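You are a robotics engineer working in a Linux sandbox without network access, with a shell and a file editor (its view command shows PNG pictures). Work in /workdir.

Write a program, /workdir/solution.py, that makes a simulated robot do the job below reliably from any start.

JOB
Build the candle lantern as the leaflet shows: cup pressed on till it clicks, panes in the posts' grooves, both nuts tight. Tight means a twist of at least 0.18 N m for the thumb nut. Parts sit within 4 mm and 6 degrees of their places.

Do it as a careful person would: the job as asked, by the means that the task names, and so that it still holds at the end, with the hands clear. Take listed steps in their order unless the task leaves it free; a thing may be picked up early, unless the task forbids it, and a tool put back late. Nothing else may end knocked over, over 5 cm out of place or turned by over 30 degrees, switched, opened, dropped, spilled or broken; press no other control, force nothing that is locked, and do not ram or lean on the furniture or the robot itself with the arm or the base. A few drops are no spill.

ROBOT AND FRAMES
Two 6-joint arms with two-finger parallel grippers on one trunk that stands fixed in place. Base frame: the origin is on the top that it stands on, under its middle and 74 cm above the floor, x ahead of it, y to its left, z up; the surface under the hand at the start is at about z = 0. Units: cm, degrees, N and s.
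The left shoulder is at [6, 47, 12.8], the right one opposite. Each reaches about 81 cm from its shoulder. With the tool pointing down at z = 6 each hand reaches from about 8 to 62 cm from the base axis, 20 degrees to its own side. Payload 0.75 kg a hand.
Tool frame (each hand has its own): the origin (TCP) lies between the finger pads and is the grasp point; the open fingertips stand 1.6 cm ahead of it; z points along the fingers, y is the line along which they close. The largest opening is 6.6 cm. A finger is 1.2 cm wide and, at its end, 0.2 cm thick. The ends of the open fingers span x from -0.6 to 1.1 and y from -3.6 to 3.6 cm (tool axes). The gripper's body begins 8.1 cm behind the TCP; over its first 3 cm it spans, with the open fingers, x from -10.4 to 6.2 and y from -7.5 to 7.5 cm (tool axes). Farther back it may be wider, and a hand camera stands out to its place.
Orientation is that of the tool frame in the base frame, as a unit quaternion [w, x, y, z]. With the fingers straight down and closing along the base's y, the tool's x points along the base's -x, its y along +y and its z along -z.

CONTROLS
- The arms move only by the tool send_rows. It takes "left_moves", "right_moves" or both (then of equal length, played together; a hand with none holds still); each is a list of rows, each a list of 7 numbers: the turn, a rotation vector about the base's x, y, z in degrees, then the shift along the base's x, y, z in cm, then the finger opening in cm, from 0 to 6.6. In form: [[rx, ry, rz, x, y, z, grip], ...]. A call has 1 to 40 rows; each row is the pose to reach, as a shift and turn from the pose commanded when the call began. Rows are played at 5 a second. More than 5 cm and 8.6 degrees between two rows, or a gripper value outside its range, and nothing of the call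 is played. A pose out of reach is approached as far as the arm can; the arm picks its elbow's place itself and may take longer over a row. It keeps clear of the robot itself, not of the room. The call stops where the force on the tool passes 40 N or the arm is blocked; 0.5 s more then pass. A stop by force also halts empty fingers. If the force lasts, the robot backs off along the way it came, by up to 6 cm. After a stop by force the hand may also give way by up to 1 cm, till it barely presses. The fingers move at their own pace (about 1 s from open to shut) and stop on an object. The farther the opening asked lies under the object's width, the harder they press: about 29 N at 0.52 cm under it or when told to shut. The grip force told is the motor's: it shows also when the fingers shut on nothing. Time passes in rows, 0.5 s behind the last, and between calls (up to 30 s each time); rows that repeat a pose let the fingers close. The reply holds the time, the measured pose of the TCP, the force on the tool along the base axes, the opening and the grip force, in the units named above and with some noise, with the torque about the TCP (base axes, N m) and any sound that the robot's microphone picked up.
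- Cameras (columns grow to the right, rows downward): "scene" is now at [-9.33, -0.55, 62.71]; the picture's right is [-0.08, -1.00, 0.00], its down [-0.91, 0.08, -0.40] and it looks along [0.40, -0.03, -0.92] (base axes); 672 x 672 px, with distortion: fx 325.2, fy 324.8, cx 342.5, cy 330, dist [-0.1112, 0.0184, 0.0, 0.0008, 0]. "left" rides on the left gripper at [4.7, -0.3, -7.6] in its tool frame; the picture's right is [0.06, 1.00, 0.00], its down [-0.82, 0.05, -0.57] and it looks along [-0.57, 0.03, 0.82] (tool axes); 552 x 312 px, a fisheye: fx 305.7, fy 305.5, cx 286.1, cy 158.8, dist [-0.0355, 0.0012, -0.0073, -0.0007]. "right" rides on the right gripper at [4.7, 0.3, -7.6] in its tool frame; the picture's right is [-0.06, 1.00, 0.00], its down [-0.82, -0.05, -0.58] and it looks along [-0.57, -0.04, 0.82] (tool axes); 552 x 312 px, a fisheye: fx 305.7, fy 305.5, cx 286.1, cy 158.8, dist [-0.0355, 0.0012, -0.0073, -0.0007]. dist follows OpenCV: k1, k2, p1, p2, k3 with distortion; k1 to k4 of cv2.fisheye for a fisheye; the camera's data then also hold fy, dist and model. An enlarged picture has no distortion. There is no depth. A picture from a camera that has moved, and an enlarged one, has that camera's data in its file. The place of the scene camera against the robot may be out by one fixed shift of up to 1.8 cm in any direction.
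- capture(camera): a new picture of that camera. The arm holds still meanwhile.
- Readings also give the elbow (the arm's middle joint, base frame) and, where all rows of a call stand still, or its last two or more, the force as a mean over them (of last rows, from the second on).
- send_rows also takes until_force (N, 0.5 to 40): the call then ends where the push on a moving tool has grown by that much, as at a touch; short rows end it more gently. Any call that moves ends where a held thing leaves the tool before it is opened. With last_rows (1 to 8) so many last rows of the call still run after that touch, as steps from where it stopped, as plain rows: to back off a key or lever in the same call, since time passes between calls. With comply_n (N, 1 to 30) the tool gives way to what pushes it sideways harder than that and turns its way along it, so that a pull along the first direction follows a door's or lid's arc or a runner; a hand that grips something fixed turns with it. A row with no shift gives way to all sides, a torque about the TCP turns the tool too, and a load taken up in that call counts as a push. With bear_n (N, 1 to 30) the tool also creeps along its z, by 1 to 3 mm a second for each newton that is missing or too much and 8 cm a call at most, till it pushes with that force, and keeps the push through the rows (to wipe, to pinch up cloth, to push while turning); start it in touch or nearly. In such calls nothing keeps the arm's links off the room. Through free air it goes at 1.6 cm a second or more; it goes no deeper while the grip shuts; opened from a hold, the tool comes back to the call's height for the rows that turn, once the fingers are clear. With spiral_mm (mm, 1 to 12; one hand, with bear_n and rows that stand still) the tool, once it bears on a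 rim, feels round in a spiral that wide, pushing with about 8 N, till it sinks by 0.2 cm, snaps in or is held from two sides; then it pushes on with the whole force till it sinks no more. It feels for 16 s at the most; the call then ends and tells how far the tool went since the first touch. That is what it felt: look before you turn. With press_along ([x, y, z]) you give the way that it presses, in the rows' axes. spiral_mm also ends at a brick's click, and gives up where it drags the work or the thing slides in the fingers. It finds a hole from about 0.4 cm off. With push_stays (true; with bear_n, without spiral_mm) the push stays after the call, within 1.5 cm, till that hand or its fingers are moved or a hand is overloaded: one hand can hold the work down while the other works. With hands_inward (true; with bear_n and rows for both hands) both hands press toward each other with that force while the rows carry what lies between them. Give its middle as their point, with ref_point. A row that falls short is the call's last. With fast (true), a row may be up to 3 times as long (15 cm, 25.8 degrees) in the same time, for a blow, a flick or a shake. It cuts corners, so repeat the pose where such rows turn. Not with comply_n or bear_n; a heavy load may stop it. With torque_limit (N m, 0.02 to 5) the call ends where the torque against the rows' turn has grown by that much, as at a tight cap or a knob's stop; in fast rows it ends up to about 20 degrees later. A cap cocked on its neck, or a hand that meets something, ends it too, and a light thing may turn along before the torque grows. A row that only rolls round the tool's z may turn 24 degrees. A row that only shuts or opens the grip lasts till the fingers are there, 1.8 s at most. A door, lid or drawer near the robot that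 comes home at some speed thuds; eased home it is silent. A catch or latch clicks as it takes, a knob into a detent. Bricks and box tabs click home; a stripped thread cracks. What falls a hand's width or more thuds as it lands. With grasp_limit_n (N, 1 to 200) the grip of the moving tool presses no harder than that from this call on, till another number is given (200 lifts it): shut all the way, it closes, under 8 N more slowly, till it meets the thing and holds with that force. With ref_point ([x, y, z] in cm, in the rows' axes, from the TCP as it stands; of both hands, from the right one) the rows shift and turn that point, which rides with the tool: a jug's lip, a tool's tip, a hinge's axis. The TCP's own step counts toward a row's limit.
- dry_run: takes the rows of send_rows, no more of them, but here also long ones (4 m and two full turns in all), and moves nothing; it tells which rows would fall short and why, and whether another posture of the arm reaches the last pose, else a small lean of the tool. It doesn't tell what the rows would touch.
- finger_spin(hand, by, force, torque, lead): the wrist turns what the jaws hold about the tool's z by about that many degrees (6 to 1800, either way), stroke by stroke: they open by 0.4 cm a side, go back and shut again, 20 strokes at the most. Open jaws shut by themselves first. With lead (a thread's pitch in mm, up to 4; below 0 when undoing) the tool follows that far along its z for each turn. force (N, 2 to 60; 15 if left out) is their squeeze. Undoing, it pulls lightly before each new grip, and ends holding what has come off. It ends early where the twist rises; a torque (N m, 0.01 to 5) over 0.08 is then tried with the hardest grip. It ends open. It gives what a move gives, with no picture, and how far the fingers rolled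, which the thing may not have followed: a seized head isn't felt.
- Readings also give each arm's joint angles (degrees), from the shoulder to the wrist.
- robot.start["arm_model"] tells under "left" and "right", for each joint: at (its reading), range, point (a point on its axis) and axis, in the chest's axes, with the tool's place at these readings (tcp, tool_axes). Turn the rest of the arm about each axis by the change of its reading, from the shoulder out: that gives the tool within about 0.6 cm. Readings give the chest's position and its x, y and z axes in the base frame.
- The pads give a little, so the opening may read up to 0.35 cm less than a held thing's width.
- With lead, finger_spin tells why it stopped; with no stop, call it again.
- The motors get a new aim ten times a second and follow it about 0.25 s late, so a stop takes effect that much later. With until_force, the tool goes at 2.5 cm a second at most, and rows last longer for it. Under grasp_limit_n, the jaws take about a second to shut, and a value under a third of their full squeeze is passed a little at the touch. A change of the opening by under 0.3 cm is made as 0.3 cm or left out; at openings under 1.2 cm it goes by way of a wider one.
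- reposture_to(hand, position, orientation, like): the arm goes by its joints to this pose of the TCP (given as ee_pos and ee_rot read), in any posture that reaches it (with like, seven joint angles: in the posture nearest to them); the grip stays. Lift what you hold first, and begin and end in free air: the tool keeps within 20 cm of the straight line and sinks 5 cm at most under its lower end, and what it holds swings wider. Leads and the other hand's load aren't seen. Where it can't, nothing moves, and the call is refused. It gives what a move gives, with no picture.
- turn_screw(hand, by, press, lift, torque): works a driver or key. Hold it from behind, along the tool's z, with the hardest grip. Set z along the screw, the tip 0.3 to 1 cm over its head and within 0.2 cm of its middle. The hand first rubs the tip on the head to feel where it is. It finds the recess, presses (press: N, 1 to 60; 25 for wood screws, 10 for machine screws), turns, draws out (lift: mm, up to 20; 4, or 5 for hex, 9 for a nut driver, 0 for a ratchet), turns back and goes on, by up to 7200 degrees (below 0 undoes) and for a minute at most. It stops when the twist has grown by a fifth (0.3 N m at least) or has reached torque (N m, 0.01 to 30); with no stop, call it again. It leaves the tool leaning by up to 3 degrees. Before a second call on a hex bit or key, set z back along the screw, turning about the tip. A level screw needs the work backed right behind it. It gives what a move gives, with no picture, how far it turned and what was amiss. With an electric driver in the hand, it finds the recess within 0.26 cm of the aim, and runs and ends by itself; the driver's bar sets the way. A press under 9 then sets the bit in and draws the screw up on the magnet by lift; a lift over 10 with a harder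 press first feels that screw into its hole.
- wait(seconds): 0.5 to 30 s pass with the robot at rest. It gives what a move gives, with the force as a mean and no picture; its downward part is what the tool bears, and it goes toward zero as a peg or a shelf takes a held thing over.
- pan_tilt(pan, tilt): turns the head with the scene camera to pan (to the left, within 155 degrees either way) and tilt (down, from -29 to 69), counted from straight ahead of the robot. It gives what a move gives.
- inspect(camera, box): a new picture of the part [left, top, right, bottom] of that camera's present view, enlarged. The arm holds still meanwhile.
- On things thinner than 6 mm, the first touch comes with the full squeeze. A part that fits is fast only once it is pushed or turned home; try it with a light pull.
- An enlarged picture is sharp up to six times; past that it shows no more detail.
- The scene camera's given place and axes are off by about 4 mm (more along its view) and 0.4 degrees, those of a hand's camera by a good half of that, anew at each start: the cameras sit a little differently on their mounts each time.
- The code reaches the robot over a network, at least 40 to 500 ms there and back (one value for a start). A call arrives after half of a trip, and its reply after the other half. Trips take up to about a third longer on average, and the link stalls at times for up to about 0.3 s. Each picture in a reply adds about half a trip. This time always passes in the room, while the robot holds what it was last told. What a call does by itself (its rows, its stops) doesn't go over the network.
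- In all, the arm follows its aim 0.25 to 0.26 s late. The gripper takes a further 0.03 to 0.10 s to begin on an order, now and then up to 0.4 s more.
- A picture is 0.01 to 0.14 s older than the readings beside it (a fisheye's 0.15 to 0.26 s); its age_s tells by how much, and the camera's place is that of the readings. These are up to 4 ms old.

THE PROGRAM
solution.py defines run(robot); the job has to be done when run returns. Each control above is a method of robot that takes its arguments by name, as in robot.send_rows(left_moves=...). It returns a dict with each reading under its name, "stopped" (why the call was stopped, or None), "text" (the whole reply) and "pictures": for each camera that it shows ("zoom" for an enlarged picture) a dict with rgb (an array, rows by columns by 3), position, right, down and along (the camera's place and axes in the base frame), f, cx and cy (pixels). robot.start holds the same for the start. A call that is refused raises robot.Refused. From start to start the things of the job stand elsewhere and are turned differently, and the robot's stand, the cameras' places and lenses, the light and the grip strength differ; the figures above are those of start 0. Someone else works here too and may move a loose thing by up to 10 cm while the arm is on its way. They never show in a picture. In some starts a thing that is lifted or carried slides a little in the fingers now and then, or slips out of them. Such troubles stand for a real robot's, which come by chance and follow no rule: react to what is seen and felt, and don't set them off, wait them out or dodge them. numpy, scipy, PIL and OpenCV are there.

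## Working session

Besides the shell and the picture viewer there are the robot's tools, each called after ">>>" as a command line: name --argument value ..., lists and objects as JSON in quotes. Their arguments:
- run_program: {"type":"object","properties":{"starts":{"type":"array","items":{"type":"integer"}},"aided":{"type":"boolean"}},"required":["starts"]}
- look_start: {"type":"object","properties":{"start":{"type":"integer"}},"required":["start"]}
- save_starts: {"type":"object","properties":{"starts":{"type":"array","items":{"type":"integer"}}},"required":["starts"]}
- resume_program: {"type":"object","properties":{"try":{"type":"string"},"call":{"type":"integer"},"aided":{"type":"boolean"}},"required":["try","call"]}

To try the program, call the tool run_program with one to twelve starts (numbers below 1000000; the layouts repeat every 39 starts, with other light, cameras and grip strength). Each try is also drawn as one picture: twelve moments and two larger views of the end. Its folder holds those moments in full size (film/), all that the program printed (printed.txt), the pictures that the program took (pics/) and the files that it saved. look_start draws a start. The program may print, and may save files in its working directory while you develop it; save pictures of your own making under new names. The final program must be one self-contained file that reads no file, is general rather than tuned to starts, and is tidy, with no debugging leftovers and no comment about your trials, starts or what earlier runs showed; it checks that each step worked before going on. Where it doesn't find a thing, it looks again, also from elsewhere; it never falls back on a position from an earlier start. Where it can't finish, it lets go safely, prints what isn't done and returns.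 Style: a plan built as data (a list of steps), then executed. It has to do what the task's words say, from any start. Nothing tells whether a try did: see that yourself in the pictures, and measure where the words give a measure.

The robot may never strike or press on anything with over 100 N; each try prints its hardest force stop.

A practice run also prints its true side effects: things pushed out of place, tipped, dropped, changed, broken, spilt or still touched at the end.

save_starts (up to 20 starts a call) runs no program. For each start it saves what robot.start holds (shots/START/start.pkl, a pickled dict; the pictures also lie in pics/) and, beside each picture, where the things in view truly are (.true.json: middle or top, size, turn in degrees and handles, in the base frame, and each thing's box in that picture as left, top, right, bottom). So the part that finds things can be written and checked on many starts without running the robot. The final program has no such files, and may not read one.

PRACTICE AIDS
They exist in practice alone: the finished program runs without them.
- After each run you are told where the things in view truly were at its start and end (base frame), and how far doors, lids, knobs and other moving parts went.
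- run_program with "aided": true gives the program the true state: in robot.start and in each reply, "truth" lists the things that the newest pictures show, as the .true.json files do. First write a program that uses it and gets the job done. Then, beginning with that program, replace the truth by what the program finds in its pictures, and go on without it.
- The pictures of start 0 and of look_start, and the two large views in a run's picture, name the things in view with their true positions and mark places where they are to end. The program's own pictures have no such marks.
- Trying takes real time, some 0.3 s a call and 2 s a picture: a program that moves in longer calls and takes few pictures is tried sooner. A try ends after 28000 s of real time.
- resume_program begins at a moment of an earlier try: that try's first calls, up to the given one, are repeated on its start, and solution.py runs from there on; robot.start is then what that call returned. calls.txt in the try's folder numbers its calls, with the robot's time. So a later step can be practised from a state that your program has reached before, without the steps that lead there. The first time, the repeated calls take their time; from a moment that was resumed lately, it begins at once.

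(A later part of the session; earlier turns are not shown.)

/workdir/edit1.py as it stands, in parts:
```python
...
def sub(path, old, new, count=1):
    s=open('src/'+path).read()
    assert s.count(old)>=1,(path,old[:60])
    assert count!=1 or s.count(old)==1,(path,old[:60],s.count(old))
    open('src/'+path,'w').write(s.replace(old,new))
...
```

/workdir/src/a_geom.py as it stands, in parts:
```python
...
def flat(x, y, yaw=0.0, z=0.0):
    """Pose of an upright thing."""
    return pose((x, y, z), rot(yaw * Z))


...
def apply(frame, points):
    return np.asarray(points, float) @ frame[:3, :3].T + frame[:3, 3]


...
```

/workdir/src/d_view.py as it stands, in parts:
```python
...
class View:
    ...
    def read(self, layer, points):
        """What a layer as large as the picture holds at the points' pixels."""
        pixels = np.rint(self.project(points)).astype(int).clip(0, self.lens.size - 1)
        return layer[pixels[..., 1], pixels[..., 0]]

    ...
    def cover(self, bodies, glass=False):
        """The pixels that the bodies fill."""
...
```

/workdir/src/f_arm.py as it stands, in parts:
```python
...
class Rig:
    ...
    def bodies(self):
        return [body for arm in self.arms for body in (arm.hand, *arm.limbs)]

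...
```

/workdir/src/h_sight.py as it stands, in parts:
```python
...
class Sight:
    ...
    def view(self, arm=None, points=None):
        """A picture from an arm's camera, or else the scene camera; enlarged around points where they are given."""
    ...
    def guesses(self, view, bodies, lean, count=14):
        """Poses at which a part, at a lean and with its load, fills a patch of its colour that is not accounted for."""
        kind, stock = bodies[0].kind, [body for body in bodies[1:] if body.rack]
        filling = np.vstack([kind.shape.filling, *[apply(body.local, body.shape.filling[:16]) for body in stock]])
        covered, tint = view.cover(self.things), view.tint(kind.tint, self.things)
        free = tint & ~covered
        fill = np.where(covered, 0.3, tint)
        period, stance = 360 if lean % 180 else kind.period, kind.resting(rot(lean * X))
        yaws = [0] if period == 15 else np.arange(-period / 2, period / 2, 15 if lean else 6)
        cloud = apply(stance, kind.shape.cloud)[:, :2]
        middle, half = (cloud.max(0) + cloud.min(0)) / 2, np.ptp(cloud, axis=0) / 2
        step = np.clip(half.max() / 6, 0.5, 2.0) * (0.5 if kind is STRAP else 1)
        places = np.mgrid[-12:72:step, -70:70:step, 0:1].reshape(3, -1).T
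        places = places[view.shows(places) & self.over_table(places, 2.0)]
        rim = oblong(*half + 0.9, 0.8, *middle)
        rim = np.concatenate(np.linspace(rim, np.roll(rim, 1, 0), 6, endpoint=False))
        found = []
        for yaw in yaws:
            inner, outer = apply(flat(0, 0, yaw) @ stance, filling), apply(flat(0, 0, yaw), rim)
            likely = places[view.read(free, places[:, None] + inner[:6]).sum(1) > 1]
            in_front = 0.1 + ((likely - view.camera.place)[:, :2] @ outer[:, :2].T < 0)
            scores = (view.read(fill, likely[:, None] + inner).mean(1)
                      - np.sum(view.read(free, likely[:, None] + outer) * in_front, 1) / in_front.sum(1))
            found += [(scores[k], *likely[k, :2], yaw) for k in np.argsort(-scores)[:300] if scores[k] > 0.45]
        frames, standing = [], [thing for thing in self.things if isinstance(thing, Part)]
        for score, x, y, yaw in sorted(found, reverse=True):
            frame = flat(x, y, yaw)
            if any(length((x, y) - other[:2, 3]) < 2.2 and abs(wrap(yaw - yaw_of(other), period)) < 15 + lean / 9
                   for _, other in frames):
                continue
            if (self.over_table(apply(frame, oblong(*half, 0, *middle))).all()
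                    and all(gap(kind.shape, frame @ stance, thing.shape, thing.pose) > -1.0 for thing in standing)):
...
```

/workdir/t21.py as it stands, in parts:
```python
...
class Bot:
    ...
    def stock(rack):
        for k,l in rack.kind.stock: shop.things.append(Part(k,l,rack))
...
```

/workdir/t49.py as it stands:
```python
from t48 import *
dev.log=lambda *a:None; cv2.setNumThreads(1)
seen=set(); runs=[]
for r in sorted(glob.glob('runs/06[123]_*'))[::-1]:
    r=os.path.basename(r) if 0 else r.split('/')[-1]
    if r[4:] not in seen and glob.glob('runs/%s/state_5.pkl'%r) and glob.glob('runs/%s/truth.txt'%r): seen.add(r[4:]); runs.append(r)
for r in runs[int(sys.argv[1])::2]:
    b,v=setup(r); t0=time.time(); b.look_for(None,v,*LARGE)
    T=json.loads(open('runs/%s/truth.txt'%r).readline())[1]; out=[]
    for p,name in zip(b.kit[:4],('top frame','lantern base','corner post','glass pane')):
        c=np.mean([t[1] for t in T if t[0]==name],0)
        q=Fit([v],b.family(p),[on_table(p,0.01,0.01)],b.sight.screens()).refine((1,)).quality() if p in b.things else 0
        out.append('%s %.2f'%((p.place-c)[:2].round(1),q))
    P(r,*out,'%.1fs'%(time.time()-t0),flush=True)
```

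```bash
cd /workdir && cat src/c_parts.py && sed -n 1,155p src/b_shape.py
```

```text
# ---------------------------------------------------------------- the kit's parts (origin: middle of the foot)

BOARD = 2.2       # thickness of the base
SOCKET = 4.8      # the posts' sockets, from the base's middle
ROD = 8.5         # the rods, from the base's middle
ROD_TOP = 19.0
POST = 13.0       # a post between its shoulders
TENON = 1.5
PANE = 12.9
FRAME = 1.6
FOOT = 0.28       # thickness of the strap's feet
BAND = 0.23       # and of its arch
PITCH = 0.1       # of the rods' thread
CORNERS = ((1, 1), (-1, 1), (-1, -1), (1, -1))
LEAFLET = np.array([(0, -21.3, 0), (0, 21.3, 0), (14.3, 21.3, 26), (14.3, -21.3, 26)])  # the corners of its face


def base_shape():
    shape = Shape().box(10, 6.8, 0, BOARD, weights=(0.3, 0.5, 1))
    for a, b in CORNERS:
        shape.loop(oblong(0.54, 0.54, BOARD, a * SOCKET, b * SOCKET), weight=1.5)
    for x in (-ROD, ROD):
        shape.round(0.29, BOARD + 0.3, ROD_TOP - 0.05, x, sides=12, weights=(0, 0.6, 1))
        shape.round(0.59, BOARD, BOARD + 0.3, x, sides=6, weights=(0.3, 0, 1))
    return shape.round(0.38, BOARD, BOARD + 0.7, sides=12)


def frame_shape():
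    shape = Shape().box(10, 6.8, 0, FRAME, weights=(0.3, 0.5, 1), solid=False)
    for side in (-1, 1):
        shape.box(3.5, 6.8, 0, FRAME, x=6.5 * side, weights=(0, 0, 0))
        shape.box(3.2, 1.9, 0, FRAME, y=4.9 * side, weights=(0, 0, 0))
        shape.loop(ring(0.4, FRAME, side * ROD, sides=12), weight=1.5)
    for a, b in CORNERS:
        shape.loop(oblong(0.59, 0.59, FRAME, a * SOCKET, b * SOCKET), weight=1.5)
    return shape.loop(oblong(3.0, 3.0, FRAME))


def post_shape(grooves=True):
    """A post; its grooves are in the faces that look along +x and +y."""
    shape = Shape().box(1.09, 1.09, 0, POST)
    for shoulder, way in ((POST, 1), (0, -1)):
        neck = shoulder + way * (TENON - 0.15)
        shape.box(0.5, 0.5, shoulder, neck, weights=(0.5, 1, 1))
        shape.block(oblong(0.5, 0.5, neck), oblong(0.35, 0.35, shoulder + way * TENON), weights=(0, 0, 0.7))
    if grooves:
        for out, across in ((X, Y), (Y, X)):
            for side in (-0.25, 0.25):
                lip = 1.09 * out + side * across
                shape.line(lip, lip + POST * Z, out, weight=0.7)
                shape.line(lip + POST * Z, 0.5 * out + side * across + POST * Z, Z)
    return shape


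def pane_shape():
    shape = Shape().box(4.15, 0.16, 0, PANE)
    shape.clear = True
    return shape


def cup_shape():
    shape = Shape().round(2.8, 0, 0.25, sides=32, weights=(0.4, 0, 1))
    shape.round(0.9, 0.25, 1.25, weights=(0, 0.5, 0)).round(1.41, 1.25, 3.4, weights=(0.4, 1, 1))
    return shape.loop(ring(1.13, 3.4))


def candle_shape():
    shape = Shape().round(1.05, 0.2, 6.7).round(0.08, 7.0, 7.77, sides=10, weights=(0, 0.3, 1))
    return shape.block(ring(1.05, 6.7), ring(0.75, 7.0), weights=(0, 0, 0.3))


def hood_shape():
    shape = Shape().box(2.85, 2.85, 0, 0.8, weights=(0, 0, 0)).box(3.9, 3.9, 0.8, 1.1, weights=(0.5, 0, 1))
    shape.block(oblong(3.9, 3.9, 1.1), oblong(1.4, 1.4, 3.22), weights=(0, 1, 1))
    shape.round(1.29, 3.22, 5.0, weights=(0.3, 0.7, 0))
    return shape.block(ring(1.62, 5.0), ring(0.1, 5.6), weights=(1, 0, 0))


def strap_shape():
    shape = Shape()
    for side in (-1, 1):
        shape.box(2.27, 1.1, 0, FOOT, side * 7.43, weights=(0.5, 0, 1))
        shape.loop(ring(0.41, FOOT, side * ROD, sides=12))
    half = np.array([(5.31, 0.25), (5.13, 4.5), (3.96, 6.5), (1.81, 7.48)])
    arch = np.r_[half, half[::-1] * [-1, 1]]
    for start, end in zip(arch, arch[1:]):
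        out = unit(end - start)[::-1] * [BAND / 2, -BAND / 2]
        side = np.array([start - out, start + out, end + out, end - out])
        shape.block(np.insert(side, 1, -0.9, 1), np.insert(side, 1, 0.9, 1), weights=(0.7, 0, 0.7))
    return shape


def nut_shape():
    shape = Shape().round(0.75, 0, 0.5, sides=12, weights=(0.4, 0.2, 0)).round(1.28, 0.5, 1.6, weights=(0.7, 1, 1))
    return shape.loop(ring(0.34, 1.6, sides=12), weight=2)


def rack_shape(half_x, half_y, height):
    return Shape().box(half_x, half_y, 0, height, weights=(0.3, 0.5, 1))


def lantern_shape():
    """The room that the finished lantern takes."""
    return Shape().box(10, 6.8, 0, ROD_TOP, weights=(0, 0, 0)).box(5.4, 3.9, ROD_TOP, 24.5, weights=(0, 0, 0))


def leaflet_shape():
    return Shape().block(oblong(0.6, 21.3, 0, 0.4), oblong(0.6, 21.3, 26, 14.9), weights=(0, 0, 0))


def finger_outline():
    """The edges of the open fingers that their own camera sees."""
    shape = Shape()
    for side in (-1, 1):
        near, far = np.array([0.86, 3.3 * side, 1.58]), np.array([-0.15, 3.3 * side, 1.58])
        shape.line(near, far, -Z, weight=2).line(far, far + [-0.67, 0, -4], -Z)
        shape.line(near + 0.05 * side * Y, near + [0.425, 1.45 * side, -2.5], -Z)
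    return shape


@cache
def hand_shape(opening):
    """The gripper's solids in its tool frame."""
    shape, none = Shape(), (0, 0, 0)
    for side in (-1, 1):
        inner = side * opening / 2
        shape.block(oblong(0.58, 0.13, 1.62, 0.35, inner + side * 0.1),
                    oblong(1.9, 1.2, -4.6, 0.55, inner + side * 1.17), weights=none)
        shape.box(2.2, 1.0, -8.1, -4.6, 0.3, inner + side * 1.45, weights=none)
    shape.box(2.6, 7.5, -10.8, -8.1, weights=none).box(3.0, 2.6, -21, -10.8, weights=none)
    return shape.box(3.9, 2.4, -13.5, -8.1, -6.5, weights=none).box(1.5, 1.3, -10.6, -8.1, 4.7, weights=none)


def limb_shape(half, span):
    return Shape().box(half, half, -half, span + half, weights=(0, 0, 0))


def pedestal_shape():
    shape = Shape().round(11.0, 0, 1.2, sides=8, weights=(0, 0, 0)).round(7.5, 0, 14, sides=8, weights=(0, 0, 0))
    return shape.box(7, 6, 0, 7, x=-13, weights=(0, 0, 0))


def mast_shape(head):
    shape = Shape().round(5.7, 0, 2.5, sides=12, weights=(0, 0, 0))
    return shape.block(oblong(3, 3, 0), oblong(3, 3, head[2] - 8, head[0] - 3, head[1]), weights=(0, 0, 0))


WIDE = 6.6  # the hand's largest opening
PAD = 0.25  # the middle of the finger pads, along the tool's x


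class Kind:
    """A kind of part: its shape, the turn that leaves it looking the same, and how it is gripped."""

    def __init__(self, name, shape, period, width=0.0, points=(), every=15, depth=0.0, tint="warm",
                 falls=(), low_holds=(), end_over=None, stock=()):
        self.name, self.shape, self.period, self.width, self.depth = name, shape, period, width, depth
        self.tint, self.stock = tint, stock  # of a rack: the kind and the pose of each part in it
        self.leans = (0, *falls)             # of its axis as it stands, and as it may lie after a fall
        self.points = np.array(points, float)
        self.holds = list(product(self.points, range(0, 360, every)))
        self.low_holds = list(low_holds)     # further points and headings, for when it lies
        self.flips = [np.eye(4)]             # turns end over end that leave it the same
        if end_over is not None:
            self.flips.append(pose(2 * shape.bounds[0], rot(180 * unit(end_over))))
        self.round = period == 15
        self.opening = min(width + (2.0 if width > 1 else 0.95), WIDE)
        self.height = shape.cloud[:, 2].max()
        self.point = np.array([PAD, 0, depth])  # where the hand holds it, in the tool's frame
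        self.overlap = self.height - points[0][2] - depth + 1.6 if points else 0.0  # of the fingers and the part

    def grips(self, tilt, lying=False):
        """Poses of the tool in the part's frame."""
        return [pose(point, hand_down(heading, tilt)) @ pose(-self.point)
                for point, heading in self.holds + self.low_holds * lying]

    def width_in(self, grip):
        return BAND if self is STRAP and abs(grip[0, 1]) > 0.5 else self.width

    def resting(self, axes):
        """Its pose at the origin when it rests on the table, turned that way."""
        return pose(-(self.shape.cloud @ axes[2]).min() * Z, axes)

    def clear_of(self, tool, spare=0.8):
        """The tool drawn back from a grip until the fingertips are off the part."""
        return tool @ pose(-(self.overlap + spare) * Z)


BASE = Kind("base", base_shape(), 180)
CUP = Kind("cup", cup_shape(), 15, 2.82, [(0, 0, 2.4)], depth=0.5, falls=(114, 180))
CANDLE = Kind("candle", candle_shape(), 15, 2.1, [(0, 0, 5.6)], depth=0.3, falls=(90,))
CORNER_POST = Kind("post", post_shape(), 360, 2.18, [(0, 0, 11.3)], 90, falls=(90,),
                   low_holds=product([(0, 0, 8.5)], range(0, 360, 90)), end_over=X + Y)
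GLASS = Kind("pane", pane_shape(), 180, 0.3, [(0, 0, 10.0)], 180, tint="green", end_over=X)
TOP_FRAME = Kind("frame", frame_shape(), 180, 3.8, [(0, 4.9, 0.9), (0, -4.9, 0.9)], 180, 0.95)
HOOD = Kind("hood", hood_shape(), 90, 3.24, [(0, 0, 4.6)], depth=0.4, falls=(120,))
STRAP = Kind("strap", strap_shape(), 180, 1.8, [(0, 0, 7.5)], 180, 0.3, "black", falls=(91.5,),
             low_holds=product([(5.2, 0, 3), (-5.2, 0, 3)], (90, 270)))
NUT = Kind("nut", nut_shape(), 15, 2.54, [(0, 0, 1.1)], depth=0.95, falls=(41, 90, 180))
POST_RACK = Kind("post rack", rack_shape(2.17, 11.0, 2.0), 180,
                 stock=[(CORNER_POST, flat(0, 5.6 * k - 8.4, z=2.0)) for k in range(4)])
PANE_RACK = Kind("pane rack", rack_shape(5.2, 10.0, 2.73), 180, tint="glassy",
                 stock=[(GLASS, flat(0, 5.0 * k - 7.5, z=0.5)) for k in range(4)])
LARGE = (TOP_FRAME, BASE, POST_RACK, PANE_RACK)
SMALL = (HOOD, STRAP, CUP, CANDLE, NUT, NUT)


class Part(Body):
    def __init__(self, kind, frame=np.eye(4), rack=None):
        super().__init__(kind.name, kind.shape, frame, rack)
        self.kind, self.rack = kind, rack
        self.grip, self.home = None, None     # how it was last taken, and from where (parent and pose on it)
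        self.lost, self.askew = False, False  # whether it has ever gone missing; whether it may lie on other things

    def fallen(self):
        return lean_of(self.pose) > 30 or bool(self.rack and not self.parent)


# ---------------------------------------------------------------- shapes

def oblong(half_x, half_y, z, x=0.0, y=0.0):
    return np.array([[x + a * half_x, y + b * half_y, z] for a, b in ((-1, -1), (1, -1), (1, 1), (-1, 1))])


def ring(radius, z, x=0.0, y=0.0, sides=20):
    angles = np.arange(sides) * 2 * np.pi / sides
    return np.c_[x + radius * np.cos(angles), y + radius * np.sin(angles), np.full(sides, z)]


class Shape:
    """A thing's outline: edges that pictures show, and convex solids that hide what is behind them."""

    def __init__(self):
        self.edges = np.zeros((0, 14))  # two ends, the two faces' normals, outline only, weight
        self.solids = []                # planes (normal, distance) of each solid
        self.corners = []
        self.clear = False              # glass hides nothing

    def line(self, start, end, normal, other=None, outline=False, weight=1.0):
        other = normal if other is None else other
        self.edges = np.vstack([self.edges, np.r_[start, end, normal, other, outline, weight]])
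        return self

    def loop(self, points, normal=Z, weight=1.0):
        for start, end in zip(points, np.roll(points, -1, 0)):
            self.line(start, end, normal, weight=weight)
        return self

    def block(self, low, high, weights=(1.0, 1.0, 1.0), solid=True):
        """A solid between two polygons; weights are for its lower rim, its sides and its upper rim."""
        count = len(low)
        middle = np.r_[low, high].mean(0)
        after = np.roll(np.arange(count), -1)
        normals = unit(np.vstack([np.cross(low[after] - low, high - low),
                                  np.cross(low[1] - low[0], low[2] - low[1]),
                                  np.cross(high[1] - high[0], high[2] - high[1])]))
        anchors = np.vstack([low, low[:1], high[:1]])
        normals *= np.sign(np.sum(normals * (anchors - middle), 1))[:, None]
        for i, j in enumerate(after):
            if weights[0]:
                self.line(low[i], low[j], normals[i], normals[-2], weight=weights[0])
            if weights[1]:
                self.line(low[j], high[j], normals[i], normals[j], count > 8, weights[1])
            if weights[2]:
                self.line(high[i], high[j], normals[i], normals[-1], weight=weights[2])
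        if solid:
            self.solids.append(np.c_[normals, np.sum(normals * anchors, 1)])
            self.corners.append(np.r_[low, high])
        return self

    def box(self, half_x, half_y, bottom, top, x=0.0, y=0.0, **options):
        return self.block(oblong(half_x, half_y, bottom, x, y), oblong(half_x, half_y, top, x, y), **options)

    def round(self, radius, bottom, top, x=0.0, y=0.0, sides=20, **options):
        return self.block(ring(radius, bottom, x, y, sides), ring(radius, top, x, y, sides), **options)

    def hides(self, points, eye, margin=-0.03):
        """Which of the points a solid, other than the eye's own housing, hides (all in the shape's own frame)."""
        hidden = np.zeros(len(points), bool)
        for planes in () if self.clear else self.solids:
            at_point = points @ planes[:, :3].T - planes[:, 3] - margin
            at_eye = planes[:, :3] @ eye - planes[:, 3] - margin
            if at_eye.max() < 0.5:
                continue
            slope = at_eye - at_point
            crossing = -at_point / np.where(np.abs(slope) < 1e-9, 1e-9, slope)
            enters = np.where(slope < 0, crossing, 0).max(1).clip(0)
            leaves = np.where(slope >= 0, crossing, 1).min(1).clip(None, 1)
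            hidden |= enters < leaves
        return hidden

    @cached_property
    def cloud(self):
        """Points along the edges of its solids."""
        points = []
        for corners in self.corners:
            low, high = np.split(corners, 2)
            for start, end in zip(np.r_[low, high, low], np.r_[np.roll(low, 1, 0), np.roll(high, 1, 0), high]):
                points.append(np.linspace(start, end, int(length(end - start) / 0.9) + 1, endpoint=False))
        return np.vstack(points)

    @cached_property
    def bounds(self):
        """The middle and the half sides of the box around it."""
        low, high = self.cloud.min(0), self.cloud.max(0)
        return (low + high) / 2, (high - low) / 2

    @cached_property
    def block_around(self):
        (x, y, z), half = self.bounds
        return Shape().box(half[0], half[1], z - half[2], z + half[2], x, y, weights=(0, 0, 0))

    @cached_property
    def planes(self):
        return np.vstack(self.solids), np.cumsum([0] + [len(solid) for solid in self.solids[:-1]])

    def distances(self, points):
        planes, starts = self.planes
        return np.maximum.reduceat(points @ planes[:, :3].T - planes[:, 3], starts, 1).min(1)

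    def distance(self, points):
        """How near the nearest of the points (in its own frame) comes, up to FAR."""
        middle, half = self.bounds
        points = points[np.all(np.abs(points - middle) < half + FAR, 1)]
        return min(FAR, self.distances(points).min()) if len(points) else FAR

    @cached_property
    def filling(self):
        """Points spread through its solids."""
        middle, half = self.bounds
        points = middle + half * np.random.default_rng(0).uniform(-1, 1, (6000, 3))
        return points[self.distances(points) < 0][:64]


FAR = 3.0


def gap(shape, frame, other, other_frame):
    """The distance between two shapes, up to FAR; below zero where they overlap."""
    between = inv(other_frame) @ frame
    (middle, half), (other_middle, other_half) = shape.bounds, other.bounds
    if np.any(np.abs(apply(between, middle) - other_middle) > other_half + np.abs(between[:3, :3]) @ half + FAR):
        return FAR
    return min(other.distance(apply(between, shape.cloud)), shape.distance(apply(inv(between), other.cloud)))


class Body:
    """Something with a pose: free in the room, or riding on a parent (a hand, the lantern's base)."""

    def __init__(self, name, shape=None, local=np.eye(4), parent=None):
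        self.name, self.shape, self.local, self.parent = name, shape, local.copy(), parent

    @property
    def pose(self):
        return self.local if self.parent is None else self.parent.pose @ self.local

    @pose.setter
    def pose(self, value):
        self.local = value.copy() if self.parent is None else inv(self.parent.pose) @ value

    @property
    def place(self):
        return self.pose[:3, 3]

    def attach(self, parent):
        now = self.pose
        self.parent = parent
        self.pose = now

    def rides_on(self, other):
        return self is other or (self.parent is not None and self.parent.rides_on(other))
```

```bash
cd /workdir && cat src/j_job.py src/i_hunt.py src/m_plan.py
```

```text
# ---------------------------------------------------------------- knowing the table

PARKED = np.array([0.0, -20.0, 80.0, 0.0, 120.0, 0.0])


def bearing_of(arm, place):
    outward = place - arm.linkage.shoulder
    return np.degrees(np.arctan2(outward[1], outward[0]))


class Workshop:
    """The robot, and what it knows of the table."""

    def __init__(self, robot):
        self.rig = Rig(robot)
        self.left, self.right = self.arms = self.rig.arms
        self.things = [*self.rig.bodies(), *[arm.pedestal for arm in self.arms]]
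        self.sight = Sight(self.rig, self.things)
        self.things.append(Body("mast", mast_shape(self.sight.head.place)))
        self.kit = [Part(kind) for kind in LARGE + SMALL]
        self.kit += [Part(*item, rack) for rack in self.kit for item in rack.kind.stock]
        self.deck, self.base, self.post_rack, self.pane_rack = self.kit[:4]

    def parts(self, *kinds):
        """The parts whose places are known."""
        return [part for part in self.kit if part in self.things and (part.kind in kinds or not kinds)]

    def missing(self, *kinds):
        return [part for part in self.kit
                if part not in self.things and part.parent is None and (part.kind in kinds or not kinds)]

    def family(self, part):
        return [part, *[other for other in self.kit if other is not part and other.rides_on(part)]]

    def forget(self, part):
        part.lost = True
        self.things[:] = [thing for thing in self.things if not thing.rides_on(part)]

    def doubt(self, part):
        """Have a part hunted for that does not lie as it seemed to."""
        self.forget(part)
        part.attach(None)
        part.home, part.askew = None, True

    def other(self, arm):
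        return self.right if arm is self.left else self.left

    def glazier(self):
        """The arm by the pane rack, which also does most of the steps after the panes."""
        return min(self.arms, key=lambda arm: length(self.pane_rack.place - arm.linkage.shoulder))

    def space(self, arm, without=(), also=(), **options):
        return Space(arm, [thing for thing in (*self.things, *also) if thing not in without], **options)

    def go(self, arm, joints, stride=3.5):
        if joints is None:
            raise Trouble(f"the {arm.side} hand does not reach")
        self.rig.travel({arm: self.space(arm).route(joints)}, stride)

    def park(self, *arms):
        for arm in arms or self.arms:
            if np.abs(arm.joints - PARKED).max() > 4:
                self.go(arm, PARKED)

    def wake(self):
        """Take the hands up and aside, learn where their cameras sit, and turn the head to the table."""
        paths = {}
        for arm in self.arms:
            foot, outward = arm.linkage.shoulder * [1, 1, 0], (arm.hand.place - arm.linkage.shoulder) * [1, 1, 0]
            raised = arm.linkage.solve(pose(foot + outward * min(1, 41 / length(outward)) + 31 * Z, arm.hand.pose[:3, :3]))
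            paths[arm] = [arm.joints if raised is None else raised, PARKED]
        self.rig.travel(paths, 3.0)
        for arm in self.arms:
            self.sight.find_fingers(arm, [View(self.rig.robot.start["pictures"][arm.side], arm.camera),
                                          self.sight.view(arm)])
        self.sight.turn_head(0, 62)

    def survey(self):
        view = self.sight.view()
        if self.sight.table is None:
            self.sight.find_table(view)
        self.look_for(None, view, *LARGE)
        if self.sight.find_head(self.parts(*LARGE)) < self.sight.GOOD:
            raise Trouble("the large parts are not where they seemed")
        self.look_for(None, view)
        posts = self.parts(CORNER_POST)
        view = self.sight.view(None, outline_points(posts or [self.base]))
        for post in posts:
            self.sight.find_grooves(view, post)

    def look_for(self, arm, view, *kinds):
        for part in self.missing(*kinds):
            leans = part.kind.leans if part.lost else (0,)
            if not part.rack and not part.askew and self.sight.find(arm, view, self.family(part), leans):
                self.things += self.family(part)

    def look_round(self):
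        """Check that the things stand where they stood, and look for those that do not."""
        view = self.sight.view()
        for part in self.parts():
            if part.parent is None and not self.sight.still_there(view, self.family(part)):
                self.forget(part)
        self.look_for(None, view)

    def search(self, *kinds):
        """Look for missing parts: with the head, then with each hand's camera from above."""
        if self.missing(*kinds):
            self.park()
            self.look_round()
        for x, y in ((50, -20), (30, -42), (50, -42), (20, -14), (50, 28), (48, 6), (22, 22)):
            if self.missing(*kinds):
                arm = self.left if y > 0 else self.right
                self.park(self.other(arm))
                for joints in self.viewpoints(arm, np.array([x, y, 0.0]), [0], (-15, 0, 15, 30)):
                    self.go(arm, joints)
                    self.look_for(arm, self.sight.view(arm))

    def peer(self, target, roll):
        """Point the camera of the nearest arm that can at a place; gives that arm and its picture."""
        for arm in sorted(self.arms, key=lambda arm: length(target - arm.linkage.shoulder)):
            self.park(self.other(arm))
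            arm.opening = WIDE
            for joints in self.viewpoints(arm, target, (roll, -roll, roll / 2), (25, 10, 40, -5, 55)):
                self.go(arm, joints)
                view, known = self.sight.view(arm), sorted(self.parts(), key=lambda part: length(part.place - target))
                self.sight.measure(arm, [view], known[:8], [], least=0.0, rest=0.45)
                return arm, view
        raise Trouble("no hand gets a look at a fallen part")

    def hunt(self, part):
        """Look round the place where a part was lost, till two looks from different sides agree on how it lies."""
        last_place, middle = part.place * [1, 1, 0], part.shape.bounds[0]
        self.park()
        hints = [apply(frame, middle) for frame in Hunt(self.sight, [self.sight.view()], part).poses()[:2]]
        for target in (*hints, last_place):
            self.park()
            overview, sighted = self.sight.view(None, target + oblong(13, 13, 2)), []
            for roll in (0, 70, -70, 20):
                arm, view = self.peer(target, roll)
                spy(self, arm, [view, overview], part)
                if not Hunt(self.sight, [view, overview], part).find(arm, sighted):
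                    break
                target, before = apply(part.pose, middle), target
                if sighted and length(target - before) < 0.8:
                    self.things.append(part)
                    part.askew = True
                    return
                sighted = [part.pose]
        part.pose, part.askew = pose(last_place), False

    def viewpoints(self, arm, target, rolls, tilts=(10, 25, 40, 55)):
        """Postures from which the arm's camera looks at a point, one for each roll of the tool."""
        space, bearing = self.space(arm), bearing_of(arm, target)
        for roll in rolls:
            for tilt, distance in product(tilts, (32, 36, 40)):
                axes = hand_down(bearing, tilt) @ rot(roll * Z)
                place = target - axes @ (distance * np.array([-0.45, 0, 0.89]) + arm.mount[:3, 3])
                joints = arm.linkage.solve(pose(place, axes))
                if place[2] > 16 and space.clearance(joints) >= FAR - 0.5:
                    yield joints
                    break

    def calibrate(self):
        """Learn the errors of both arms by looking, from several sides, at large things whose poses are known."""
        for arm in self.arms:
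            self.park(self.other(arm))
            anchors = sorted(self.parts(BASE, TOP_FRAME, PANE_RACK), key=lambda part: (
                part is not self.base, length(part.place - arm.linkage.shoulder)))
            looks = 0
            for anchor, rolls in zip(anchors, ((0, -80, 80, 160), (0, 90))):
                for joints in self.viewpoints(arm, anchor.place + 3 * Z, rolls):
                    self.go(arm, joints)
                    looks += bool(self.sight.measure(arm, [self.sight.view(arm)], [anchor], [on_table(anchor, 0.05, 0.1)]))
            if looks < 4:
                raise Trouble(f"the {arm.side} camera does not see the parts where the head saw them")
        shift = np.mean([arm.linkage.errors[10:13] for arm in self.arms], 0) * [1, 1, 0]
        for body in (self.sight.head, *[thing for thing in self.things if thing.name == "leaflet"], *self.kit):
            if body.parent is None:
                body.pose = shifted(body.pose, -shift)
        for arm in self.arms:
            arm.linkage.errors[10:13] -= shift
            arm.stand(arm.joints)


# ---------------------------------------------------------------- finding a part that has fallen

def anyhow(part, shift, turn):
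    """A part that may lie on other things can be out in every way."""
    return Loose(part, shift, turn, part.shape.bounds[0])


class Hunt:
    """Finds a part, however it lies: random poses are bred till they fill the patches of its colour in some views."""

    def __init__(self, sight, views, part):
        self.sight, self.views, self.part, self.random = sight, views, part, np.random.default_rng(0)
        shape, self.middle = part.shape, part.shape.bounds[0]
        self.hull = np.vstack(shape.corners) - self.middle
        self.filling = shape.filling[:24] - self.middle
        sizes = length(shape.edges[:, 3:6] - shape.edges[:, :3]) * shape.edges[:, 13]
        self.edges = shape.edges[np.searchsorted(np.cumsum(sizes) / sizes.sum(), (np.arange(72) + 0.5) / 72)]
        shares = (np.arange(72) * 0.618 % 1)[:, None]
        self.marks = self.edges[:, :3] * shares + self.edges[:, 3:6] * (1 - shares) - self.middle
        self.layers = []
        for view in views:
            covered, tint = view.cover(sight.things, part.shape.clear), view.tint(part.kind.tint, sight.things)
            floor = view.on_level(np.argwhere(np.ones_like(covered))[:, ::-1], 0).reshape(*covered.shape, 3)
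            layer = np.where(covered | (tint & ~sight.over_table(floor)), 0.4, tint).astype(np.float32)
            layer[[0, -1]] = layer[:, [0, -1]] = 0.4
            self.layers.append(layer)

    def lowest(self, axes):
        return -(axes[:, 2] @ self.hull.T).min(1)

    def seeds(self, view, layer, count=25000):
        """Middles and axes of likely stances, each with some point on a pixel of the part's colour."""
        random, free = self.random, cv2.erode((layer == 1).astype(np.uint8), np.ones((3, 3), np.uint8))
        pixels = np.argwhere(free)[:, ::-1]
        if len(pixels) < 10:
            return np.zeros((0, 3)), np.zeros((0, 3, 3))
        odd = random.random((3, count)) < [[0.6], [0.3], [0.35]]
        leans = np.where(odd[0], random.uniform(0, 120, count), random.choice([90, *self.part.kind.leans], count))
        rolls = 90 * random.integers(4, size=count) + odd[1] * random.uniform(-45, 45, count)
        axes = Rotation.from_euler("ZYZ", np.c_[random.uniform(0, 360, count), leans, rolls], degrees=True).as_matrix()
        levers = np.einsum("nij,nj->ni", axes, random.choice(self.filling, count))
        heights = self.lowest(axes) + odd[2] * random.uniform(0, 3, count)
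        middles = view.on_level(random.choice(pixels, count), heights + levers[:, 2]) - levers
        near = length((middles - self.part.place)[:, :2]) < 40
        return middles[near], axes[near]

    def fill(self, middles, axes):
        points = middles[:, None] + self.filling @ axes.transpose(0, 2, 1)
        return np.mean([view.read(layer, points).mean(1) for view, layer in zip(self.views, self.layers)], 0)

    def outline(self, middles, axes, blur):
        """How well the edges that face the cameras lie on the pictures' edges."""
        turned, scores = axes.transpose(0, 2, 1), []
        points, ways = middles[:, None] + self.marks @ turned, unit(self.edges[:, 3:6] - self.edges[:, :3]) @ turned
        for view in self.views:
            sights = view.camera.place - points
            one, other = [np.sum(sights * (self.edges[:, k:k + 3] @ turned), -1) > 0 for k in (6, 9)]
            shown = np.where(self.edges[:, 12] > 0, one != other, one | other)
            scores.append(np.sum(view.edge_scores(*view.normals(points, ways), blur) * shown, 1) / shown.sum(1).clip(1))
        return np.mean(scores, 0)

    def distinct(self, middles, axes, scores, count):
        """The best poses that are unlike each other and do not lie within other things."""
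        kept, others = [], [thing for thing in self.sight.things if isinstance(thing, Part)]
        spans = np.einsum("nij,j,nkj->nik", axes, self.part.shape.bounds[1], axes).reshape(-1, 9)
        marks = np.c_[middles, spans / 2]
        for k in np.argsort(-scores)[:1500]:
            if len(kept) < count and np.all(length(marks[kept] - marks[k]) > 1.2):
                points = middles[k] + self.filling @ axes[k].T
                if all(np.mean(thing.shape.distances(apply(inv(thing.pose), points)) < 0) < 0.25 for thing in others):
                    kept.append(k)
        return middles[kept], axes[kept]

    def poses(self):
        """The few likeliest poses."""
        middles, axes = map(np.concatenate, zip(*map(self.seeds, self.views, self.layers)))
        middles, axes = self.distinct(middles, axes, self.fill(middles, axes), 60)
        for stride, blur in ((1.0, 8), (0.8, 8), (0.6, 8), (0.5, 4), (0.35, 4), (0.25, 4), (0.15, 2)) * bool(len(axes)):
            steps = stride * self.random.standard_normal((len(axes), 40, 6)) * [1, 1, 0.6, 0.1, 0.1, 0.1]
            steps[:, 0] = 0
            middles = (middles[:, None] + steps[..., :3]).reshape(-1, 3)
            axes = Rotation.from_rotvec(steps[..., 3:].reshape(-1, 3)).as_matrix() @ np.repeat(axes, 40, 0)
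            middles[:, 2] = np.maximum(middles[:, 2], self.lowest(axes))
            scores = (self.fill(middles, axes) + self.outline(middles, axes, blur)).reshape(-1, 40)
            best = 40 * np.arange(len(scores)) + scores.argmax(1)
            middles, axes = self.distinct(middles[best], axes[best], scores.max(1), 6 if blur == 2 else 40)
        return [pose(middle, turn) @ pose(-self.middle) for middle, turn in zip(middles, axes)]

    def find(self, arm, sighted):
        """Put the part where it fits best, maybe near a pose at which it has been sighted; gives whether it is found."""
        part, lost_at, ranked = self.part, self.part.pose, []
        for part.pose in sighted + self.poses():
            fit = Fit(self.views, [part], [anyhow(part, 0.5, 4)], self.sight.screens()).search(800, 2)
            fill = self.fill(apply(part.pose, self.middle)[None], part.pose[None, :3, :3])[0]
            log('hunt', part.name, round(fit.quality(), 2), round(fill, 2), round(fit.seen[part]), apply(part.pose, self.middle), lean_of(part.pose).round())
            ranked.append((fit.quality() + fill, part.pose))
        score, part.pose = max(ranked, key=lambda item: item[0], default=(0, lost_at))
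        if score > 1.0:
            rolls = [part.pose @ flat(0, 0, turn) for turn in ((0, 30, -30) if part.kind is CORNER_POST else (0,))]
            self.sight.likeliest(self.views, [part], rolls, lambda: anyhow(part, 0.3, 4))
            if self.sight.measure(arm, self.views, [part], [anyhow(part, 0.4, 3)]):
                return True
        part.pose = lost_at
        return False


# ---------------------------------------------------------------- the plan

def make_plan():
    """The steps, each a name, a method of the builder and its arguments, in the leaflet's order."""
    top, deck = BOARD + POST, BOARD + POST + FRAME
    cup = Seat("cup", CUP, flat(0, 0, 0, BOARD), [0.7])
    candle = Seat("candle", CANDLE, flat(0, 0, 0, BOARD + 1.4), [2.0])
    posts = [Seat(f"post {k + 1}", CORNER_POST, flat(a * SOCKET, b * SOCKET, 180 + 90 * k, BOARD), [TENON])
             for k, (a, b) in enumerate(CORNERS)]
    panes = [Seat(f"pane {k + 1}", GLASS, flat(0, 0, 90 * k) @ flat(0, SOCKET, 0, BOARD), [POST + TENON, POST],
                  [(posts[k], (0.7, 0, POST)), (posts[(k + 1) % 4], (0, 0.7, POST))]) for k in range(4)]
    frame = Seat("top frame", TOP_FRAME, flat(0, 0, 0, top), [ROD_TOP - top, TENON])
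    hood = Seat("hood", HOOD, flat(0, 0, 0, deck - 0.8), [0.8], [(frame, 3 * X), (frame, -3 * X)])
    strap = Seat("strap", STRAP, flat(0, 0, 0, deck), [ROD_TOP - deck])
    nuts = [Seat(f"nut {k + 1}", NUT, flat(x, 0, 0, deck + FOOT), [ROD_TOP - deck - FOOT], thread=1.0)
            for k, x in enumerate((ROD, -ROD))]
    lower, upper = [cup, candle, *posts], [*panes, frame, hood, strap, *nuts]
    return [
        ("clear the view", Builder.wake),
        ("find the parts", Builder.survey),
        ("learn the arms' errors", Builder.calibrate),
        ("find the hidden parts", Builder.search),
        ("press the cup on", Builder.install, [cup], lower),
        ("put the candle in", Builder.install, [candle], lower),
        ("make room round the base", Builder.make_room),
        *[(f"put post {k + 1} in", Builder.install, posts, lower) for k in range(4)],
        *[(f"slide pane {k + 1} in", Builder.install, panes, upper) for k in range(4)],
        ("put the top frame on", Builder.install, [frame], upper),
        ("put the hood in", Builder.install, [hood], upper),
        ("put the strap on", Builder.install, [strap], upper),
        *[(f"set nut {k + 1} on its rod", Builder.install, nuts, upper) for k in range(2)],
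        # A nut tightened alone would lever the frame off the posts, so both are run down first.
        *[(f"run nut {k + 1} down", Builder.run_down, nuts[k]) for k in range(2)],
        ("tighten the nuts", Builder.tighten, nuts[::-1]),
        ("check the lantern", Builder.finish, lower + upper),
    ]


def carry_out(builder, step, tries=10):
    """Do a step, regrouping after each trouble; gives whether it is done."""
    name, action, *arguments = step
    for attempt in range(tries):
        try:
            if attempt:
                builder.regroup(afresh=attempt % 3 == 0)
            action(builder, *arguments)
            return True
        except (Trouble, builder.rig.robot.Refused) as trouble:
            print(f"{name}: {trouble}")
    return False


def run(robot):
    builder, plan = Builder(robot), make_plan()
    for number, step in enumerate(plan):
        if not carry_out(builder, step):
            carry_out(builder, ("let go", Builder.give_up), 2)
            print("not done:", "; ".join(name for name, *_ in plan[number:]))
            return
    print("the lantern is built")
```

```bash
cd /workdir && cat edit1.py && cat > e2.py <<'EOF'
from edit1 import *
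sub('src/h_sight.py','''        kind, stock = bodies[0].kind, [body for body in bodies[1:] if body.rack]
        filling = np.vstack([kind.shape.filling, *[apply(body.local, body.shape.filling[:16]) for body in stock]])
        covered, tint = view.cover(self.things), view.tint(kind.tint, self.things)
        free = tint & ~covered
        fill = np.where(covered, 0.3, tint)
''','''        kind, covered = bodies[0].kind, view.cover(self.things)
        patches = [(kind.shape.filling, kind.tint)]
        if stock := [body for body in bodies[1:] if body.rack]:
            points = np.vstack([apply(body.local, body.shape.filling[:32]) for body in stock])
            patches.append((points[points[:, 2] > 7], stock[0].kind.tint))
        patches = [(points, np.where(covered, 0.3, view.tint(tint, self.things))) for points, tint in patches]
        free = patches[0][1] == 1
''')
sub('src/h_sight.py','''            inner, outer = apply(flat(0, 0, yaw) @ stance, filling), apply(flat(0, 0, yaw), rim)
            likely = places[view.read(free, places[:, None] + inner[:6]).sum(1) > 1]
            in_front = 0.1 + ((likely - view.camera.place)[:, :2] @ outer[:, :2].T < 0)
            scores = (view.read(fill, likely[:, None] + inner).mean(1)
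                      - np.sum(view.read(free, likely[:, None] + outer) * in_front, 1) / in_front.sum(1))
''','''            turned, outer = flat(0, 0, yaw) @ stance, apply(flat(0, 0, yaw), rim)
            likely = places[view.read(free, places[:, None] + apply(turned, kind.shape.filling[:6])).sum(1) > 1]
            in_front = 0.1 + ((likely - view.camera.place)[:, :2] @ outer[:, :2].T < 0)
            fills = [view.read(layer, likely[:, None] + apply(turned, points)).mean(1) for points, layer in patches]
            scores = np.mean(fills, 0) - np.sum(view.read(free, likely[:, None] + outer) * in_front, 1) / in_front.sum(1)
''')
EOF
python3 e2.py && (python3 t49.py 0 > o1.txt 2>&1 & python3 t49.py 1 > o2.txt 2>&1; wait; cat o1.txt o2.txt); nproc
```

```text
import re
def sub(path, old, new, count=1):
    s=open('src/'+path).read()
    assert s.count(old)>=1,(path,old[:60])
    assert count!=1 or s.count(old)==1,(path,old[:60],s.count(old))
    open('src/'+path,'w').write(s.replace(old,new))
def between(path, start, end, new):
    s=open('src/'+path).read()
    assert s.count(start)==1,(path,start,s.count(start))
    a=s.index(start); b=s.index(end,a+len(start)) if end else len(s)
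    open('src/'+path,'w').write(s[:a]+new+s[b:])
2Traceback (most recent call last):
  File "/workdir/e2.py", line 2, in <module>
    sub('src/h_sight.py','''        kind, stock = bodies[0].kind, [body for body in bodies[1:] if body.rack]
    ~~~^^^^^^^^^^^^^^^^^^^^^^^^^^^^^^^^^^^^^^^^^^^^^^^^^^^^^^^^^^^^^^^^^^^^^^^^^^^^^^^^^^^^^^^^^^^^^^^^^^^^^
            filling = np.vstack([kind.shape.filling, *[apply(body.local, body.shape.filling[:16]) for body in stock]])
            ^^^^^^^^^^^^^^^^^^^^^^^^^^^^^^^^^^^^^^^^^^^^^^^^^^^^^^^^^^^^^^^^^^^^^^^^^^^^^^^^^^^^^^^^^^^^^^^^^^^^^^^^^^
    ...<9 lines>...
            free = patches[0][1] == 1
            ^^^^^^^^^^^^^^^^^^^^^^^^^
    ''')
    ^^^^
  File "/workdir/edit1.py", line 3, in sub
    s=open('src/'+path).read()
      ~~~~^^^^^^^^^^^^^
FileNotFoundError: [Errno 2] No such file or directory: 'src/src/h_sight.py'
```

```bash
cd /workdir && sed -i "s#'src/h_sight.py'#'h_sight.py'#" e2.py && python3 e2.py && (python3 t49.py 0 > o1.txt 2>&1 & python3 t49.py 1 > o2.txt 2>&1; wait; cat o1.txt o2.txt)
```

```text
063_start151 [-0.2  0.3] 0.92 [-0.1  0.1] 0.85 [0.  0.5] 0.71 [ 0.1 -0.4] 0.67 4.6s
063_start149 [-0.   0.1] 0.88 [ 0.1 -0.1] 0.80 [0.4 0.2] 0.67 [ 0.1 -0.6] 0.66 5.4s
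063_start147 [0.2 1.1] 0.95 [0.5 0.8] 0.82 [0.6 1.2] 0.77 [0.8 0.3] 0.63 4.5s
063_start145 [-1.1  0.1] 0.96 [-1.1  0. ] 0.87 [-1.2  0.1] 0.75 [-0.9 -0.2] 0.65 4.4s
063_start143 [0.9 1.8] 0.76 [1.  0.7] 0.64 [1.4 1.7] 0.63 [1.3 0. ] 0.56 5.4s
063_start141 [1.7 0.2] 0.96 [1.8 0.2] 0.88 [1.8 0.3] 0.74 [ 2.  -0.2] 0.63 4.3s
062_start132 [0.2 0.9] 0.77 [0.8 0.9] 0.68 [0.9 1.3] 0.66 [ 0.8 -0.1] 0.61 5.5s
062_start123 [0.2 0.4] 0.80 [0.5 0. ] 0.75 [0.7 0.6] 0.64 [ 0.7 -0.5] 0.57 5.9s
062_start109 [ 0.8 -0.6] 0.92 [ 0.9 -1.1] 0.86 [ 0.9 -0.9] 0.73 [ 0.8 -1.6] 0.67 4.5s
062_start107 [-0.8 -0.6] 0.96 [-0.6 -0.6] 0.88 [-0.8 -0.6] 0.73 [-0.4 -0.8] 0.67 4.2s
062_start105 [-0.7 -0.2] 0.95 [-0.7 -0.4] 0.83 [-0.6 -0.2] 0.72 [-0.7 -0.9] 0.68 4.2s
062_start102 [0.1 0.4] 0.95 [0.  0.2] 0.86 [0.2 0.4] 0.75 [ 0.  -0.1] 0.65 3.8s
063_start150 [-0.5  0. ] 0.86 [-0.8  0.2] 0.81 [-1.1 -0.2] 0.76 [-0.9  0.4] 0.70 4.6s
063_start148 [ 1.5 -0.1] 0.92 [ 1.7 -0.4] 0.83 [ 1.7 -0.1] 0.71 [ 1.8 -0.8] 0.64 5.7s
063_start146 [ 1.4 -0.1] 0.95 [ 1.4 -0.1] 0.84 [1.5 0. ] 0.73 [ 1.5 -0.4] 0.66 3.8s
063_start144 [-0.  -1.3] 0.94 [ 0.1 -1.2] 0.85 [-0.2 -1.3] 0.73 [ 0.3 -1.4] 0.65 4.7s
063_start142 [-0.1  0.2] 0.95 [-0.1  0.1] 0.88 [-0.2  0.1] 0.71 [ 0.1 -0.1] 0.65 5.6s
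063_start140 [0.3 0.9] 0.94 [0.2 0.6] 0.90 [0.3 0.7] 0.74 [0.1 0.4] 0.67 4.3s
062_start127 [ 0.6 -0.6] 0.97 [ 0.7 -0.8] 0.87 [ 0.9 -0.5] 0.79 [ 1.2 -1.3] 0.62 5.0s
062_start113 [0.6 0.9] 0.96 [1.  0.9] 0.83 [0.9 1.2] 0.72 [1.  0.5] 0.66 4.8s
062_start108 [-0.4 -0.1] 0.85 [-0.2 -0.5] 0.81 [-0.  -0.1] 0.70 [-0.  -1.1] 0.59 4.9s
062_start106 [-0.2 -0.8] 0.95 [-0.2 -0.5] 0.88 [-0.4 -0.8] 0.72 [-0.1 -0.5] 0.65 4.4s
062_start103 [-0.   0.5] 0.83 [0.3 0.2] 0.77 [0.5 0.7] 0.62 [ 0.4 -0.4] 0.59 5.5s
062_start101 [0.  1.2] 0.94 [-0.  1.] 0.89 [0.  1.2] 0.71 [0.  0.7] 0.65 3.8s
```

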